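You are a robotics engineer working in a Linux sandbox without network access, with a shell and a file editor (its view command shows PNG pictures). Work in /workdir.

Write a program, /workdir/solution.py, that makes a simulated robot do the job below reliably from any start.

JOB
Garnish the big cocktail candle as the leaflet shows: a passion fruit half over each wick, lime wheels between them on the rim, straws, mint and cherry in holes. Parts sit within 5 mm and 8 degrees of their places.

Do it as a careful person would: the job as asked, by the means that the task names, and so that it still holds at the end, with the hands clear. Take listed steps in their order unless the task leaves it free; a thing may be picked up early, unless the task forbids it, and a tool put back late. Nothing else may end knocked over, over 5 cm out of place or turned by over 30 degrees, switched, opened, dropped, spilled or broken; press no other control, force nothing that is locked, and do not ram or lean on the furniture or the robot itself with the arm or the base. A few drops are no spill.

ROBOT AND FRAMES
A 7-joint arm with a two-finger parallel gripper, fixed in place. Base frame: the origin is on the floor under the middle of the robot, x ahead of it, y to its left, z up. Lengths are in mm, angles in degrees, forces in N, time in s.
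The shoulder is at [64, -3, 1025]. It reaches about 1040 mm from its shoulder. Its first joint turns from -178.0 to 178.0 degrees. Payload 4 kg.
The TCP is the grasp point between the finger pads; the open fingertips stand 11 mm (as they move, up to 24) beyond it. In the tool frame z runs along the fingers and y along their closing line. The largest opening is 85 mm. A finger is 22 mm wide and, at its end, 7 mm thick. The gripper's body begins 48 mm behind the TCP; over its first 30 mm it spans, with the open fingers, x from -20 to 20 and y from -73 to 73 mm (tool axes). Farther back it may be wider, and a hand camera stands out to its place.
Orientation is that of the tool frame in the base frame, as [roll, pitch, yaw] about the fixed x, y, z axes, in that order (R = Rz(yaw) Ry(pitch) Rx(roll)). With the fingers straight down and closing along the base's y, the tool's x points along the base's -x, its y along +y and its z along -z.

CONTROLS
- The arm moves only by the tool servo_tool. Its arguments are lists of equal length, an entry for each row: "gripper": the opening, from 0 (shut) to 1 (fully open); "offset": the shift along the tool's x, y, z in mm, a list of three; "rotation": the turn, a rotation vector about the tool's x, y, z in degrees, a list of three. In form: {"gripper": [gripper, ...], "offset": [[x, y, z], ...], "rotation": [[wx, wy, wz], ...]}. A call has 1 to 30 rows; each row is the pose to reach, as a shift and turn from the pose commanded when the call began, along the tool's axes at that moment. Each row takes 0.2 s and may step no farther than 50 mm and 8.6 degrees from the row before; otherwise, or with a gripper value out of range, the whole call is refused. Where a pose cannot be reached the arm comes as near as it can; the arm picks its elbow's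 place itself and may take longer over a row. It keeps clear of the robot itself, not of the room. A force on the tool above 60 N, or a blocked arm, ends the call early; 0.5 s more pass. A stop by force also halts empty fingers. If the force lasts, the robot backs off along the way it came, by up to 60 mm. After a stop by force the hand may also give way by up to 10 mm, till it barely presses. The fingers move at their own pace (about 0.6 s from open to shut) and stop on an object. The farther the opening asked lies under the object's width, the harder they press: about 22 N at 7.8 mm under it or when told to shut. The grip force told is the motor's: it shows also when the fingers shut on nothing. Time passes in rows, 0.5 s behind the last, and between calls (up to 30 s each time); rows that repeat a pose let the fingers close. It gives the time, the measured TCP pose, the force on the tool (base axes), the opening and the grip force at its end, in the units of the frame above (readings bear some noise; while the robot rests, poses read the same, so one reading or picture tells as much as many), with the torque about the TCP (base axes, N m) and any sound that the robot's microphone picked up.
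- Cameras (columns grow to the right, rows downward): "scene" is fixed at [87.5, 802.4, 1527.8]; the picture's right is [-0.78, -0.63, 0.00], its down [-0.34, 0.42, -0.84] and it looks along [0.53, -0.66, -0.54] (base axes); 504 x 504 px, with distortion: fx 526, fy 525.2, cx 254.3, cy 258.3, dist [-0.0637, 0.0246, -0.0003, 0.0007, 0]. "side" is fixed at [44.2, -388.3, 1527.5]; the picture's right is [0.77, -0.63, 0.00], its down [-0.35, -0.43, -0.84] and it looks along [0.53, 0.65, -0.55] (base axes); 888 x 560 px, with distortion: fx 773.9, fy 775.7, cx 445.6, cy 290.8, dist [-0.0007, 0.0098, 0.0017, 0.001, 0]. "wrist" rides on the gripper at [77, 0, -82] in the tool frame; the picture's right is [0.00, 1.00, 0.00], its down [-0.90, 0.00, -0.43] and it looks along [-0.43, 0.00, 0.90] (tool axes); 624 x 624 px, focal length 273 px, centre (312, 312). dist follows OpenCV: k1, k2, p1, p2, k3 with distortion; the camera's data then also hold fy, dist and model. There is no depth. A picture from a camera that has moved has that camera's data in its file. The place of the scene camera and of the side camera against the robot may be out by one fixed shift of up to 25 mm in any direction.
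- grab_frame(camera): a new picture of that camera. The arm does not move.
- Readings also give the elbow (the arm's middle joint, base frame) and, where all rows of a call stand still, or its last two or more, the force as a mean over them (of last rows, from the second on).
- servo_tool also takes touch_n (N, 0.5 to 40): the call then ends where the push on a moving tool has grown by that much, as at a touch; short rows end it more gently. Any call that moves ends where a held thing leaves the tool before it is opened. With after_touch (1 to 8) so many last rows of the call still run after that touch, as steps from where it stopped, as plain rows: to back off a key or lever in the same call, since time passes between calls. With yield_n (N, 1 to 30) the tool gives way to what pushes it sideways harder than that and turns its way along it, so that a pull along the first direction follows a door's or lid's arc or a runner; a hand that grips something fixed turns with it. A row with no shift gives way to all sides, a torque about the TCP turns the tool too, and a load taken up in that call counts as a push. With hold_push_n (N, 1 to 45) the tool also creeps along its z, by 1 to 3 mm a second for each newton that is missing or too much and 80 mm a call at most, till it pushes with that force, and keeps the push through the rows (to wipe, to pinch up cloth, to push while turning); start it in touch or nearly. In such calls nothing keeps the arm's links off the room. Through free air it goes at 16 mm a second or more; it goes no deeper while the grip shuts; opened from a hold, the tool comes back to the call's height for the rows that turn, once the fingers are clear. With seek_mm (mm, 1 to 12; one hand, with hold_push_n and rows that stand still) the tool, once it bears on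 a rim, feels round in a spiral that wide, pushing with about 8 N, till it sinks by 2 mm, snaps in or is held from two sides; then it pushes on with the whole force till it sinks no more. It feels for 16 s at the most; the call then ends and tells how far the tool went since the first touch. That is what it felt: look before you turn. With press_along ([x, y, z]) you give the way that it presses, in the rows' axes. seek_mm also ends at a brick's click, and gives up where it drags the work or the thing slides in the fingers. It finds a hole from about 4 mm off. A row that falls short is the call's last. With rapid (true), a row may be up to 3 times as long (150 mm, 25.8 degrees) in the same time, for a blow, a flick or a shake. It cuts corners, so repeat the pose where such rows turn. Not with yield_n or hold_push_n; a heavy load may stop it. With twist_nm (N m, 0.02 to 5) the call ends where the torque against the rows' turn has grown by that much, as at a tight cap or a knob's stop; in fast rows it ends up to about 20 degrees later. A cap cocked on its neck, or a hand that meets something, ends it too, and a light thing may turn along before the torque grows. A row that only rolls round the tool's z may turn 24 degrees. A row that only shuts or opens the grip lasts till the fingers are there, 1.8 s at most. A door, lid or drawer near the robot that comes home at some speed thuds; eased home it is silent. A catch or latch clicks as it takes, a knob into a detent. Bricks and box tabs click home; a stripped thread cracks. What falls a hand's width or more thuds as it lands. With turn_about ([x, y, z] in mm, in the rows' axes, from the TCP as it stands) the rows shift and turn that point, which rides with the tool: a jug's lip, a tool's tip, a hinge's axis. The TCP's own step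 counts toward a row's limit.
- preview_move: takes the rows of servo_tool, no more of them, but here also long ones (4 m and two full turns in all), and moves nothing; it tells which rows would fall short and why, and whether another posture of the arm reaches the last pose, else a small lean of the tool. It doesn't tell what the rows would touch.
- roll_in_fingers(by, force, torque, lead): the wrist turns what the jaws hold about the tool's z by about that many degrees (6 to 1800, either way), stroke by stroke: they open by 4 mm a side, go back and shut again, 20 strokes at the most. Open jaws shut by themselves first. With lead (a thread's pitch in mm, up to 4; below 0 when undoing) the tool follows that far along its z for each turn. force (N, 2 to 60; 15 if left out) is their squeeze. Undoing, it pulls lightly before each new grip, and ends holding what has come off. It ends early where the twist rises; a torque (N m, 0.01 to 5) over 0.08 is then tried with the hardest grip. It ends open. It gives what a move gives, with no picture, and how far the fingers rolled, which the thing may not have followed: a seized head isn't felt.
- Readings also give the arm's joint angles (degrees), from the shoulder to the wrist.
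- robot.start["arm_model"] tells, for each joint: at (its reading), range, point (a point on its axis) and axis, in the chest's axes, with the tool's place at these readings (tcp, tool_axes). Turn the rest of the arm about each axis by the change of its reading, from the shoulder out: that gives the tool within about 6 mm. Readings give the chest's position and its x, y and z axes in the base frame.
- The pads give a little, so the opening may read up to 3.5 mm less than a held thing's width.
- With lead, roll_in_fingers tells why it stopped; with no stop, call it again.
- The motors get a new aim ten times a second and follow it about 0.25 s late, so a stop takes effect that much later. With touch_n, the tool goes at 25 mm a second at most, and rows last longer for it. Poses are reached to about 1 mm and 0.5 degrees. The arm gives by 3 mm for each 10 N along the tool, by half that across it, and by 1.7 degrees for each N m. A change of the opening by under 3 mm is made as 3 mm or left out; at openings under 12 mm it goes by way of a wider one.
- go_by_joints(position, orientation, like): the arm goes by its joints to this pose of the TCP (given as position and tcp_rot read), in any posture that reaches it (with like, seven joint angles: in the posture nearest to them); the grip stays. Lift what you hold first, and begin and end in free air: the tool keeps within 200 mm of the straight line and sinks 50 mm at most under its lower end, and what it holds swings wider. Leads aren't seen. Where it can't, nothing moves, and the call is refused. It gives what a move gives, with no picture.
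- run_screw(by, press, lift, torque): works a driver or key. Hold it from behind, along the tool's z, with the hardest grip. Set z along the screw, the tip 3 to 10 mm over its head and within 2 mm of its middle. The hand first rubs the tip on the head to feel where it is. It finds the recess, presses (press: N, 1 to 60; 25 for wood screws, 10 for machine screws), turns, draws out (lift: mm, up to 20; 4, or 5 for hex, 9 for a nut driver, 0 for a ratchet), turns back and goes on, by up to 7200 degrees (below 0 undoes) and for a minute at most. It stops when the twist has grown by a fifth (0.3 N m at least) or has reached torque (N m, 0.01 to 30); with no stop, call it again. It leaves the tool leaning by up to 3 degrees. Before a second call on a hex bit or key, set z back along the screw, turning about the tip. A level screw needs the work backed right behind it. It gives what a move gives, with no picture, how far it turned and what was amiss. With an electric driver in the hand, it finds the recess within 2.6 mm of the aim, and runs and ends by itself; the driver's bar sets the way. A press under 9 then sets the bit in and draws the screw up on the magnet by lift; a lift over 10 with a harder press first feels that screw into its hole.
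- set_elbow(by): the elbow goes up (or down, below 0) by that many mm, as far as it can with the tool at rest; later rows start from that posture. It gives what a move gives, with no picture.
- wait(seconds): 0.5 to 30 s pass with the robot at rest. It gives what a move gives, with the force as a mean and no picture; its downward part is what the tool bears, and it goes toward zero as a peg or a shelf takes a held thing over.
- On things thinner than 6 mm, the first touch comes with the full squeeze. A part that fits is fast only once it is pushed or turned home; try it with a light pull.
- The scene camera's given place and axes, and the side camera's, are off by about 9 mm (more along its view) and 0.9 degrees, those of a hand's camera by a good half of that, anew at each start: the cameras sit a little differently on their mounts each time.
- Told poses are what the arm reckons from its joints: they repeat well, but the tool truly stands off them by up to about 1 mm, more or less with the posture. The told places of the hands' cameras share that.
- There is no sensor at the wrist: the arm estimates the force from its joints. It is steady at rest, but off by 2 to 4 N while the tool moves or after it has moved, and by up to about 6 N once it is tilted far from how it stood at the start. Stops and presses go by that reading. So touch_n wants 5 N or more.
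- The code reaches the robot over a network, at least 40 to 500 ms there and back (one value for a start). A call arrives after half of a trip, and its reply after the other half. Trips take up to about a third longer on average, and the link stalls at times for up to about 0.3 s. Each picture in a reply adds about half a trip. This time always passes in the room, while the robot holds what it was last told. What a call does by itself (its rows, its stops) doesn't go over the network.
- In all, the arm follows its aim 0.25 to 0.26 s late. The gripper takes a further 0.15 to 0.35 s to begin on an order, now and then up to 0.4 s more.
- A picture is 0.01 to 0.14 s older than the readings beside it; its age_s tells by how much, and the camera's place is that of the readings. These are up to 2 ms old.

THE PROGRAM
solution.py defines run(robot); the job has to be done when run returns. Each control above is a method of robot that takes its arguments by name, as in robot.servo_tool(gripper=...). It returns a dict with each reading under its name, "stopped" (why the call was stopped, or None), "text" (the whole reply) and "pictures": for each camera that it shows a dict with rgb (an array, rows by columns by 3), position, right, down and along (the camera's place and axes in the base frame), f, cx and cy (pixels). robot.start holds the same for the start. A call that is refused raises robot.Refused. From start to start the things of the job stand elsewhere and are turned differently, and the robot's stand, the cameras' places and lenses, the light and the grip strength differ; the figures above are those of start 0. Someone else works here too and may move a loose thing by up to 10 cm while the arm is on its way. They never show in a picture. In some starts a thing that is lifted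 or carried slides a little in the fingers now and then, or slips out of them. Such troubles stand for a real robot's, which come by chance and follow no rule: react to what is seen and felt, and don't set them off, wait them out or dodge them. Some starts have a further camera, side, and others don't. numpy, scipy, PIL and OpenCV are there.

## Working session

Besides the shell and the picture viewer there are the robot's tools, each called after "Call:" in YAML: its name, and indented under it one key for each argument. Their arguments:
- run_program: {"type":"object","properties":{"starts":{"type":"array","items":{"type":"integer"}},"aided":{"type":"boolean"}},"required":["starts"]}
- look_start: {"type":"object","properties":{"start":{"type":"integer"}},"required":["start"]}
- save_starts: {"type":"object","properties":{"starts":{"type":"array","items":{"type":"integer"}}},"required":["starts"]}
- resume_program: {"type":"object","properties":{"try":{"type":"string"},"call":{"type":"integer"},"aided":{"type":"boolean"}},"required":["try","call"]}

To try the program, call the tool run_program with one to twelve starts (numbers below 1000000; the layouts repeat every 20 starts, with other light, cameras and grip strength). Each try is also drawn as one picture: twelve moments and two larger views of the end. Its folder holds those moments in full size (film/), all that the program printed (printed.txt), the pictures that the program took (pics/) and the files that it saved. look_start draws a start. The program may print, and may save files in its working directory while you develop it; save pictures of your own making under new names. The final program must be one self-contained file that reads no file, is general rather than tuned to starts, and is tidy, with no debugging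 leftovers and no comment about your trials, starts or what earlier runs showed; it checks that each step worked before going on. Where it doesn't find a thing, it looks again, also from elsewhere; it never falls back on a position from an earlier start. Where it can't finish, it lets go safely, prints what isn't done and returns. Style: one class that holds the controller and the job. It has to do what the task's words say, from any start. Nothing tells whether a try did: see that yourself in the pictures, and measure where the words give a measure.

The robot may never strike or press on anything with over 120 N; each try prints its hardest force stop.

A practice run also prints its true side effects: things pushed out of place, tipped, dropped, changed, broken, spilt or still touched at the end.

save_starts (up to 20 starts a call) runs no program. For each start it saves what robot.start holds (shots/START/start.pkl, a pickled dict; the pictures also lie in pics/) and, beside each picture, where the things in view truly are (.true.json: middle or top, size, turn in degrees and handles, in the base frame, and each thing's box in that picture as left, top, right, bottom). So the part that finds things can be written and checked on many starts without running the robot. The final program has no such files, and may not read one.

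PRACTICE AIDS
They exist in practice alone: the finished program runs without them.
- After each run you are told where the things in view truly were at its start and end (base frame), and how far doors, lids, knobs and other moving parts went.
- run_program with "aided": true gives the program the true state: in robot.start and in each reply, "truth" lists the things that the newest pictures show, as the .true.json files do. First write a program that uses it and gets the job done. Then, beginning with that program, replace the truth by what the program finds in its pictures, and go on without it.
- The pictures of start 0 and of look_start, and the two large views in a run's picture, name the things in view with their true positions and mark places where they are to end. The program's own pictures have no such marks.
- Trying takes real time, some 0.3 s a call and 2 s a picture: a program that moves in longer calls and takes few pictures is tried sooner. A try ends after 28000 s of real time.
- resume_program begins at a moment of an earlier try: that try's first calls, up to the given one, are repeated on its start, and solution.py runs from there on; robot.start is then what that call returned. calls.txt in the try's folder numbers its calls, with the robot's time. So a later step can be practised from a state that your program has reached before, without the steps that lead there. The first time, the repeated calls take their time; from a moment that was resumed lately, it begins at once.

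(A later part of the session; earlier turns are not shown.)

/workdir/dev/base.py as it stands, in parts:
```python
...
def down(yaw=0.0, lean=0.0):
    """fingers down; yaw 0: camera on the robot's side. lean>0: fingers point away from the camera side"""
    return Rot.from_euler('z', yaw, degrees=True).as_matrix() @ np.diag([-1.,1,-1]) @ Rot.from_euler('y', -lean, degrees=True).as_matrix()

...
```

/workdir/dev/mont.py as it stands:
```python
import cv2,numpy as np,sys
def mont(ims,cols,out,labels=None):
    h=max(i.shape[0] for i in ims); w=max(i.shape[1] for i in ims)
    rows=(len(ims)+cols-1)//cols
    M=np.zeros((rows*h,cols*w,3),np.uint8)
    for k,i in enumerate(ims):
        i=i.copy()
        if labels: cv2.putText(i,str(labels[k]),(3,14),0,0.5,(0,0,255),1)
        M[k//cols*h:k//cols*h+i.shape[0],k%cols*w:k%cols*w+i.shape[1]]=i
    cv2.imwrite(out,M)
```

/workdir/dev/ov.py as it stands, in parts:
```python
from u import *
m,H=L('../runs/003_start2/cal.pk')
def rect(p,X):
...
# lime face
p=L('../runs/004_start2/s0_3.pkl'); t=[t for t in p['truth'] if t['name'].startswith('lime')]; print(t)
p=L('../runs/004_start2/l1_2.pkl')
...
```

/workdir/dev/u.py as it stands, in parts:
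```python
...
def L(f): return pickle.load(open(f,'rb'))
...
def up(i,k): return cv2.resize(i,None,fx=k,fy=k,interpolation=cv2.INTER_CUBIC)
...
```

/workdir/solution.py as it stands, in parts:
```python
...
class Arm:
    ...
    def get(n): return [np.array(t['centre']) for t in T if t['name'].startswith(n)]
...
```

View /workdir/dev/a.png

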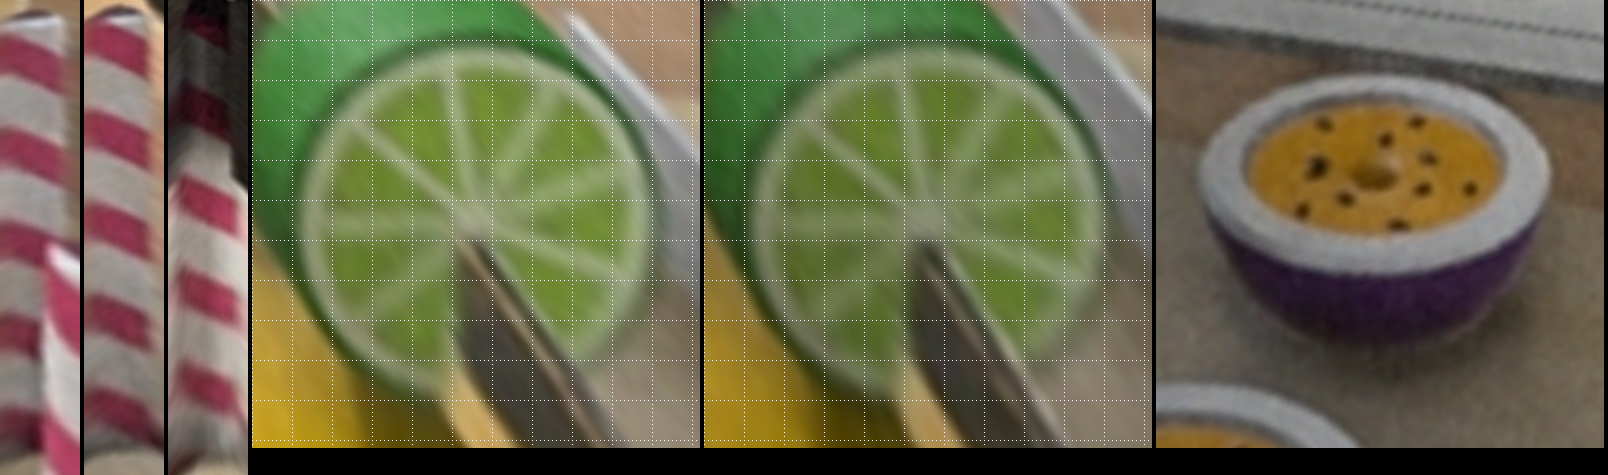

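```bash
cd /workdir/dev; cat > p1_vision.py <<'E'
"""Garnish the big cocktail candle in the leaflet's order.

Everything is measured with the hand camera: 3D models of the candle and the parts are found by
colour and then fitted to the picture's edges, on the bench, in the fingers and once in place.
Lengths are in mm and angles in degrees; a pose is a 4 x 4 matrix in the base frame.
"""
from types import SimpleNamespace as Record

import cv2
import numpy as np
from scipy.optimize import least_squares
from scipy.spatial.transform import Rotation

X, Y, Z = np.eye(3)


# ---------------------------------------------------------------- geometry

def pose(rotation=np.eye(3), origin=(0, 0, 0)):
    result = np.eye(4)
    result[:3, :3], result[:3, 3] = rotation, origin
    return result


def turn(vector):
    return Rotation.from_rotvec(vector, degrees=True).as_matrix()


def turn_of(rotation):
    return Rotation.from_matrix(rotation).as_rotvec(degrees=True)


def swing(start, end):
    """The smallest rotation that takes one direction to another."""
    return Rotation.align_vectors([end], [start])[0].as_matrix()


def put(frame, points):
    return np.asarray(points, float) @ frame[:3, :3].T + frame[:3, 3]


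def shifted(frame, shift):
    return pose(frame[:3, :3], frame[:3, 3] + shift)


def radial(degrees):
    angle = np.radians(degrees)
    return np.stack([np.cos(angle), np.sin(angle), 0 * angle], -1)


def circle(radius, height=0.0, count=24):
    return radius * radial(np.arange(count) * 360 / count) + height * Z


def angle_between(a, b):
    return np.degrees(np.arctan2(np.linalg.norm(np.cross(a, b)), np.dot(a, b)))


def bearing(direction):
    return np.degrees(np.arctan2(direction[1], direction[0]))


def ramp(value, low, high):
    return np.clip((value - low) / (high - low), 0, 1)


def hand(yaw, lean=0.0):
    """Tool axes, fingers down. The camera looks toward the bearing `yaw`; `lean` raises its view."""
    return turn(yaw * Z) @ np.diag([-1.0, 1.0, -1.0]) @ turn(-lean * Y)


def yaw_of(rotation):
    return (bearing(rotation[:3, 1]) - 90) % 360


# ---------------------------------------------------------------- the gripper

CAMERA_MOUNT = pose(Rotation.from_euler("xyz", [-25.47, 0, 90], degrees=True).as_matrix(), [77, 0, -81.6])
FULL_GAP = 85.0


def fingertip(gap):
    """How far the fingertips stand beyond the TCP."""
    return np.sqrt(57 ** 2 - (gap / 2 - 6) ** 2) - 32.8


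def gripper_boxes(gap):
    """Low and high corners, in the tool frame, of boxes round the fingers and the hand."""
    inner, tip = gap / 2, fingertip(gap)
    finger = np.array([[[-11, inner, tip - 38], [11, inner + 7.5, tip]],
                       [[-11, inner + 5, tip - 38], [11, inner + 16, tip - 11]],
                       [[-19, inner + 1, -48], [19, 42 + 0.37 * gap, tip - 38]]])
    body = np.array([[[-22, -73, -78], [22, 73, -48]],
                     [[-48, -48, -300], [48, 48, -78]],
                     [[-100, -30, -150], [100, 30, -78]]])
    return np.concatenate([finger, np.sort(finger * [1, -1, 1], axis=1), body])


# ---------------------------------------------------------------- the things
# A shape has convex `solids` (corners, edge tone), painted `lines` (points, direction out of the
# tone, surface normal, edge tone) and `probes` (points, tone, share of them that should show it).

WAX_HEIGHT = 78.0                      # of the wax's top over the bench
RIM_RADIUS, RIM_HEIGHT = 77.5, 25.0    # heights on the candle count from the wax's top
WICK_RADIUS, WICK_HEIGHT = 36.0, 34.0
HOLE_RADIUS, HOLE_DEPTH = 40.0, 28.0
STRIPE_PITCH, STRIPE_WIDTH = 110 / 6, 7.7


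def ring_line(radius, centre, tone, outward=1, count=48):
    spokes = circle(1, count=count)
    return centre + radius * spokes, outward * spokes, np.tile(Z, (count, 1)), tone


def lathe(*profile):
    return np.vstack([circle(radius, height, 32) for radius, height in profile])


def rod(low, high, count):
    return np.linspace(low, high, count)[:, None] * Z


def fruit_shape():
    bowl = lathe((9, 0), (14, 3.5), (17.5, 8), (20, 14), (21, 20), (20.8, 21))
    return Record(solids=[(bowl, "fruit")], centre=14 * Z,
                  lines=[ring_line(20.8, 21 * Z, "pith"), ring_line(15.7, 21 * Z, "pith", -1)],
                  probes=[(circle(18.2, 21, 16), "white", 1.0), (circle(12.5, 21, 12), "orange", 0.5)])


def lime_shape():
    disc = np.vstack([circle(24, side, 64) for side in (-3.5, 3.5)])[:, [0, 2, 1]]
    inside = np.vstack([22 * radial(np.linspace(-60, 240, 14)) + side * Z for side in (-2.5, 2.5)])
    return Record(solids=[(disc, "green")], centre=0 * Z, lines=[],
                  probes=[(inside[:, [0, 2, 1]], "green", 1.0)])


def mint_shape():
    solids = [(lathe((1.5, 0), (1.5, 65)), "dark"),
              (lathe((1.5, 65), (5.2, 69), (5.2, 86), (2.6, 89.5)), "green")]
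    inside = []
    for offset, root, wide, tip in ((0, (3, 77), (12.2, 81.4), (19, 84.6)), (60, (2, 83), (7, 89.3), (13.2, 96.5))):
        leaf = np.array([[root[0], 3.5, root[1]], [root[0], -3.5, root[1]], [wide[0], 5.6, wide[1]],
                         [wide[0], -5.6, wide[1]], [tip[0], 0, tip[1]]])
        for k in range(3):
            corners = leaf @ turn((offset + 120 * k) * Z).T
            solids.append((np.vstack([corners - 0.5 * Z, corners + 0.5 * Z]), "green"))
            inside.append(0.75 * corners[2:] + 0.25 * corners.mean(0))
    return Record(solids=solids, centre=84.6 * Z, lines=[],
                  probes=[(np.vstack(inside + [rod(70, 88, 4)]), "green", 1.0)])


def cherry_shape():
    ball = lathe(*(10.5 * radial(np.linspace(-85, 85, 18))[:, :2])) + 69.5 * Z
    inside = 8.5 * np.vstack([circle(1, 0, 8), circle(0.7, 0.7, 6), circle(0.7, -0.7, 6)]) + 69.5 * Z
    return Record(solids=[(lathe((1.5, 0), (1.5, 60)), "dark"), (ball, "red")], centre=69.5 * Z, lines=[],
                  probes=[(inside, "red", 1.0)])


def straw_shape():
    lines = []
    for side in (-1, 1):
        angles = np.arange(-360, 7 * 360, 15.0)
        heights = angles / 360 * STRIPE_PITCH + side * STRIPE_WIDTH / 2
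        angles, heights = angles[abs(heights - 55) < 53], heights[abs(heights - 55) < 53]
        normals = radial(-angles)
        along = 4 * radial(-angles - 90) + STRIPE_PITCH / (2 * np.pi) * Z
        across = np.cross(normals, along / np.linalg.norm(along, axis=1, keepdims=True))
        lines.append((4 * normals + heights[:, None] * Z, across * np.sign(across[:, 2:]) * side, normals, "pink"))
    return Record(solids=[(lathe((4, 0), (4, 110)), "straw")], centre=95 * Z, lines=lines,
                  probes=[(rod(low, low + 2 * STRIPE_PITCH, 18), "pink", 0.4) for low in (28, 52, 73)])


SHAPES = {"fruit": fruit_shape(), "lime": lime_shape(), "mint": mint_shape(),
          "cherry": cherry_shape(), "straw": straw_shape()}


def candle_shape(holes, fruits):
    """The candle's wax with these open holes (middle, radius) and with fruit halves at these places."""
    probes = [(circle(62, 0, 18), "orange", 0.45)]
    for middle, radius in holes:
        probes.append((middle + circle(radius - 1.8, 0, 6), "hole", 1.0))
        probes.append((middle + circle(radius + 1.8, 0, 6), "clear", 0.8))
    probes += [(middle + circle(18.2, 21, 12), "white", 1.0) for middle in fruits]
    lines = [ring_line(radius + 0.1, middle, "dark", count=int(8 * radius)) for middle, radius in holes]
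    return Record(solids=[], centre=0 * Z, lines=lines, probes=probes)


# ---------------------------------------------------------------- pictures
# A view has the colours `rgb`, the poses `camera` and `tool`, the fingers' `gap` and the lens.

EDGE_TONES = {"green": ("green",), "red": ("red",), "pink": ("pink",), "dark": ("shade",),
              "pith": ("pale",), "fruit": ("pale", "purple"), "straw": ("pink", "bluish")}


def tone(view, name):
    """A map of the picture that is high where it shows this tone."""
    if name not in view.maps:
        r, g, b = cv2.split(cv2.GaussianBlur(view.rgb, (0, 0), 0.7) + 6)
        view.maps[name] = {
            "green": lambda: ramp(g / r, 1.02, 1.15) * ramp(g / b, 1.04, 1.15),
            "red": lambda: ramp(r / g, 1.7, 2.4) * ramp(b / g, 0.7, 0.9),
            "pink": lambda: ramp(r / g, 1.35, 1.75) * ramp(b / g, 0.9, 1.05),
            "purple": lambda: ramp(b / g, 1.1, 1.3) * ramp(r / g, 1.05, 1.25) * ramp(r / b, 1.6, 1.3),
            "orange": lambda: ramp(b / r, 0.46, 0.32),
            "white": lambda: ramp(b / r, 0.8, 0.92) * ramp(g, 60, 90),
            "pale": lambda: ramp(b / r, 0.5, 1.0) * ramp(g, 50, 110) * 3,
            "bluish": lambda: ramp(b / g, 0.3, 1.0) * 4,
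            "shade": lambda: np.log(r + g / 2) * -4,
            "hole": lambda: ramp(r / cv2.medianBlur(r.clip(0, 255).astype(np.uint8), 41), 0.85, 0.55),
            "clear": lambda: 1 - tone(view, "hole"),
        }[name]().astype(np.float32)
    return view.maps[name]


def project(view, points):
    local = (points - view.camera[:3, 3]) @ view.camera[:3, :3]
    return view.centre + view.focal * local[..., :2] / np.maximum(local[..., 2:], 1.0)


def back_project(view, pixels, height):
    """Where the rays through these pixels meet a level plane."""
    flat = (np.asarray(pixels, float) - view.centre) / view.focal
    rays = np.concatenate([flat, np.ones_like(flat[..., :1])], -1) @ view.camera[:3, :3].T
    return view.camera[:3, 3] + rays * (height - view.camera[2, 3]) / rays[..., 2:]


def sample(image, pixels):
    flat = pixels.reshape(-1, 2).astype(np.float32)
    padded = np.resize(flat, (len(flat) // 1024 + 1, 1024, 2))
    values = cv2.remap(image, padded, None, cv2.INTER_LINEAR)
    return values.reshape((-1,) + image.shape[2:])[:len(flat)].reshape(pixels.shape[:-1] + image.shape[2:])


def hull(view, corners):
    """A convex solid's outline: its corners' indices, their pixels and the sides' outward normals."""
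    pixels = project(view, corners)
    order = cv2.convexHull(pixels.astype(np.float32), returnPoints=False)[:, 0]
    pixels = pixels[order]
    sides = np.roll(pixels, -1, 0) - pixels
    lengths = np.linalg.norm(sides, axis=1) + 1e-9
    return Record(order=order, pixels=pixels, lengths=lengths, normals=sides[:, ::-1] * [1, -1] / lengths[:, None])


def covers(outline, pixels, margin):
    return (pixels @ outline.normals.T - (outline.pixels * outline.normals).sum(1)).max(1) < margin


def in_sight(view, points, others=()):
    """Which points the camera sees, past the gripper and the `others` (shape, pose)."""
    pixels = project(view, points)
    seen = np.all((pixels > 8) & (pixels < np.array(view.rgb.shape[1::-1]) - 9), axis=1)
    to_tool = np.linalg.inv(view.tool)
    eye = put(to_tool, view.camera[:3, 3])
    rays = put(to_tool, points) - eye + 1e-9
    for box in gripper_boxes(view.gap)[:7] + np.array([[-0.7, 0, 0], [0.7, 0, 0.7]]):
        cuts = np.sort((box[:, None] - eye) / rays, axis=0)
        seen &= cuts[0].max(1) > np.minimum(cuts[1].min(1), 0.99)
    depths = np.linalg.norm(rays, axis=1)
    for shape, frame in others:
        for corners, _ in shape.solids:
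            corners = put(frame, corners)
            behind = depths > np.linalg.norm(corners.mean(0) - view.camera[:3, 3])
            seen &= ~(behind & covers(hull(view, corners), pixels, 2.0))
    return seen


def model_edges(shape, frame, view, others):
    """Points of the shape that should lie on edges in this view, their normals there and their tones."""
    points, normals, tones = [], [], []
    outlines = [hull(view, put(frame, corners)) for corners, _ in shape.solids]
    for (corners, name), outline in zip(shape.solids, outlines):
        ends = np.cumsum(outline.lengths)
        count = int(np.clip(ends[-1] / 1.5, 8, 400))
        run = (np.arange(count) + 0.5) * ends[-1] / count
        side = np.searchsorted(ends, run)
        first, second = corners[outline.order][side], corners[np.roll(outline.order, -1)][side]
        found = second + (first - second) * ((ends[side] - run) / outline.lengths[side])[:, None]
        free = np.ones(count, bool)
        for other in outlines:
            if other is not outline:
                free &= ~covers(other, project(view, put(frame, found)), 1.5)
        points.append(found[free])
        normals.append(outline.normals[side][free])
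        tones += [name] * free.sum()
    eye = put(np.linalg.inv(frame), view.camera[:3, 3])
    for found, across, facing, name in shape.lines:
        front = ((eye - found) * facing).sum(1) > 0.3 * np.linalg.norm(eye - found, axis=1)
        found, across, facing = found[front], across[front], facing[front]
        here, ahead, out = (project(view, put(frame, found + step)) for step in (0, np.cross(facing, across), across))
        normal = (ahead - here)[:, ::-1] * [1, -1]
        normal *= (np.sign((normal * (out - here)).sum(1)) / np.linalg.norm(normal, axis=1))[:, None]
        points.append(found)
        normals.append(normal)
        tones += [name] * len(found)
    points, normals = np.vstack(points + [np.zeros((0, 3))]), np.vstack(normals + [np.zeros((0, 2))])
    seen = in_sight(view, put(frame, points), others)
    return points[seen], normals[seen], np.array(tones, str)[seen]


def match_edges(shape, frame, view, reach, others=()):
    """Look across each model edge, up to `reach` pixels, for the picture's edge of the right tone."""
    points, normals, tones = model_edges(shape, frame, view, others)
    if not len(points):
        return Record(view=view, points=points, normals=normals, tones=tones, goal=np.zeros(0), weight=np.zeros(0))
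    pixels = project(view, put(frame, points))
    steps = np.arange(-reach - 2, reach + 2.1, 0.5)
    lines = pixels[:, None] + normals[:, None] * steps[:, None]
    sideways = normals[:, None, ::-1] * [0.7, -0.7]
    colours = sum(sample(view.rgb, lines + k * sideways) for k in (-1, 0, 1)) / 3
    slope = np.linalg.norm(colours[:, 4:] - colours[:, :-4], axis=2)
    below, peak, above = slope[:, 1:-3], slope[:, 2:-2], slope[:, 3:-1]
    gate = np.zeros_like(peak)
    for name in set(tones):
        for feature in EDGE_TONES[name]:
            level = sample(tone(view, feature), lines[tones == name])
            gate[tones == name] = np.maximum(gate[tones == name], level[:, :-8] - level[:, 8:])
    steps = steps[4:-4]
    merit = gate.clip(0, 1) * ramp(peak, 4, 16) * ((peak >= below) & (peak > above))
    best = np.arange(len(points)), np.argmax(merit * peak ** 0.5 * np.exp(-0.5 * (steps / reach) ** 2), axis=1)
    bend = np.minimum(below[best] - 2 * peak[best] + above[best], -1e-6)
    offset = steps[best[1]] + np.clip(0.25 * (below[best] - above[best]) / bend, -0.25, 0.25)
    return Record(view=view, points=points, normals=normals, tones=tones, weight=merit[best],
                  goal=(pixels * normals).sum(1) + offset)


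def misses(match, frame):
    """How far, in pixels, the picture's edges lie outside the model's."""
    return match.goal - (project(match.view, put(frame, match.points)) * match.normals).sum(1)


def fit(shape, guess, views, slack, reaches=(7, 4, 2, 2), others=(), axes=np.eye(3)):
    """Fit a pose to the views' edges. `slack` is how far it may shift along and turn about `axes`.

    The result's `score` is the share of the visible model edges that lie on edges of the pictures.
    """
    pivot = put(guess, shape.centre)
    slack = np.asarray(slack, float)

    def moved(change):
        rotation = turn(axes @ change[3:])
        return pose(rotation, pivot + axes @ change[:3] - rotation @ pivot) @ guess

    change = np.zeros(6)
    for reach in reaches:
        matches = [match_edges(shape, moved(change), view, reach, others) for view in views]
        weight = np.concatenate([match.weight for match in matches])

        def errors(value):
            frame = moved(value)
            return np.concatenate([misses(match, frame) for match in matches])

        slopes = np.stack([errors(change) - errors(change + 0.1 * step) for step in np.eye(6)], 1) * 10 * slack
        for width in (reach, reach / 2, reach / 3):
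            error = errors(change)
            trust = weight / (1 + (error / width) ** 2) ** 2 * 0.4
            normal = slopes.T @ (trust[:, None] * slopes) + np.eye(6)
            change = change + slack * np.linalg.solve(normal, slopes.T @ (trust * error) - change / (slack + 1e-9))
    hits = (abs(errors(change)) < 1.0) & (weight > 0.25)
    return Record(pose=moved(change), score=hits.sum() / max(len(hits), 12), count=len(hits), hits=hits,
                  points=np.vstack([match.points for match in matches]),
                  spread=slack * np.sqrt(np.diag(np.linalg.inv(normal))))


def grid(middle, reach, step):
    """Points that fill a box; `reach` and `step` have a value for each axis."""
    ticks = [np.arange(-(r // s), r // s + 1) * s for r, s in zip(reach, step)]
    return middle + np.stack(np.meshgrid(*ticks), -1).reshape(-1, 3)


def vote(shape, views, places, rotations, limit=6, apart=12.0, floor=0.0):
    """The poses, of all `places` for the shape's centre and all `rotations`, whose colours suit best."""
    best, choice = np.zeros(len(places)), np.zeros(len(places), int)
    for index, rotation in enumerate(rotations):
        score, live = np.ones(len(places)), np.arange(len(places))
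        for points, name, share in shape.probes:
            spots = places[live, None] + (points - shape.centre) @ rotation.T
            shown = np.mean([sample(tone(view, name), project(view, spots)).mean(1) for view in views], axis=0)
            score[live] *= floor + (1 - floor) * np.minimum(shown / share, 0.9 + 0.1 * shown)
            live = live[score[live] > np.maximum(best[live], 0.1)]
            if not len(live):
                break
        best[live], choice[live] = score[live], index
    found = []
    while len(found) < limit and best.size and best.max() > 0:
        k = best.argmax()
        rotation = rotations[choice[k]]
        found.append(Record(pose=pose(rotation, places[k] - rotation @ shape.centre), score=best[k]))
        best[np.linalg.norm(places - places[k], axis=1) < apart] = 0
    return found


def coloured(shape, views, places, radius):
    """The places near which all views show the shape's first tone."""
    for view in views:
        distance = np.median(np.linalg.norm(places - view.camera[:3, 3], axis=1)) if len(places) else 1e3
        size = 2 * int(radius * view.focal / distance) + 3
        near = cv2.dilate(tone(view, shape.probes[0][1]), np.ones((size, size), np.uint8))
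        places = places[sample(near, project(view, places)) > 0.6] if len(places) else places
    return places
E
cat > t1.py <<'E'
import os; os.environ['TCP']='1'
from u import L,glob,np,cv2,mont,up,bgr,sys
from p1_vision import *
import time
def mkview(p,m,gain=1):
    tool=pose(Rotation.from_euler('xyz',p['rot'],degrees=True).as_matrix(),p['tcp'])
    return Record(rgb=(p['rgb']*np.float32(gain)).astype(np.float32),maps={},tool=tool,camera=tool@CAMERA_MOUNT@pose(turn(m[3:6]),m[:3]),gap=p['gap'],focal=p['f'],centre=np.array([311.5,311.5]))
def show(view,shape,T,k=4,r=70,others=()):
    mt=match_edges(shape,T,view,2,others); u=project(view,put(T,mt.points)); e=misses(mt,T)
    c=((u.min(0)+u.max(0))/2 if len(u) else project(view,T[:3,3])).astype(int).clip(r,624-r)-r
    im=up(view.rgb[c[1]:c[1]+2*r,c[0]:c[0]+2*r,::-1].clip(0,255).astype(np.uint8),k)
    for q,w,x in zip(u,mt.weight,e): cv2.circle(im,tuple(np.round((q-c+0.5)*k-0.5).astype(int).tolist()),1,(255,255,0) if w>0.25 and abs(x)<1 else (0,0,255),-1)
    return im
if __name__=='__main__':
    d='../runs/004_start2/'; m,_=L('../runs/003_start2/cal.pk'); ims=[]
    for n,kind,z,name in [('p0_1','fruit',29,'pass'),('p1_3','fruit',29,'pass'),('l0_1','lime',27,'lime'),('l1_3','lime',27,'lime'),('mi_3','mint',90,'mint'),('ch_2','cherry',85,'cher'),('ch_3','cherry',85,'cher'),('s0_2','straw',109,'stri'),('s0_3','straw',109,'stri'),('s1_3','straw',109,'stri')]:
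        p=L(d+n+'.pkl'); v=mkview(p,m,[1.02,1,0.97]); sh=SHAPES[kind]; t0=time.time()
        R=v.tool[:3,:3]@np.diag([1,-1,-1])
        fs=[fit(sh,pose(R@turn(a*Z),put(v.tool,[8*(kind=='mint'),0,z])),[v],[4,2,4,4,6,4 if kind in('lime','fruit') else 40],(10,7,4,2,2),axes=v.tool[:3,:3]) for a in {'straw':(0,90,180,270),'mint':(0,30,60,90)}.get(kind,(0,))]
        f=max(fs,key=lambda f:f.score); mid=put(f.pose,{'fruit':10.5,'lime':0,'mint':48.5,'cherry':40,'straw':55}[kind]*Z)
        t=min([t for t in p['truth'] if t['name'].startswith(name)],key=lambda t:np.linalg.norm(t['centre']-mid))
        print(n,np.array([x.score for x in fs]),mid-t['centre'],'tilt %.1f'%angle_between(f.pose[:3,2],Z),t['tilt'],'foot %.1f'%f.pose[2,3],t['foot_top_z'][0],f.spread,'%.2fs'%(time.time()-t0))
        ims.append(show(v,sh,f.pose,2.5,75))
    mont(ims,5,'a.png')
E
python3 t1.py
```

```text
p0_1 [0.57] [-0.3  -2.75 -2.57] tilt 1.3 0 foot 905.9 908.0 [0.44 0.11 0.51 0.74 0.88 3.04] 0.04s
p1_3 [0.63] [-0.22 -2.54 -1.8 ] tilt 2.0 0 foot 1017.7 1019.0 [0.49 0.12 0.56 0.73 1.03 3.11] 0.03s
l0_1 [0.96] [ 0.04 -1.7  -1.89] tilt 1.3 0 foot 935.1 913.0 [0.61 0.32 0.76 0.6  5.98 1.16] 0.02s
l1_3 [0.88] [-0.33  0.86 -0.78] tilt 0.2 0 foot 1036.2 1014.0 [0.59 0.52 0.73 1.07 5.97 0.99] 0.02s
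mi_3 [0.36 0.38 0.57 0.4 ] [0.39 2.6  0.16] tilt 3.8 3 foot 989.8 988.0 [0.44 0.15 0.62 0.2  0.47 0.59] 0.10s
ch_2 [0.8] [-0.2  -2.5  -2.93] tilt 4.2 4 foot 1042.2 1045.0 [ 0.85  0.18  1.13  0.62  0.7  15.52] 0.02s
ch_3 [0.48] [-5.5   0.45 -4.97] tilt 4.1 8 foot 984.1 988.0 [ 1.29  0.21  1.36  0.75  0.93 16.75] 0.02s
s0_2 [0.65 0.67 0.6  0.63] [ 0.07 -0.73 -2.31] tilt 0.2 0 foot 1018.7 1021.0 [ 1.83  0.31  1.98  0.53  0.68 12.68] 0.06s
s0_3 [0.8  0.8  0.06 0.39] [-1.34  0.06 -2.36] tilt 0.3 0 foot 986.6 989.0 [ 1.95  0.27  2.14  0.24  0.83 16.13] 0.08s
s1_3 [0.64 0.58 0.   0.64] [-0.12 -2.69 -3.39] tilt 0.7 0 foot 985.6 989.0 [ 1.9   0.3   2.08  0.43  0.77 15.67] 0.07s
```

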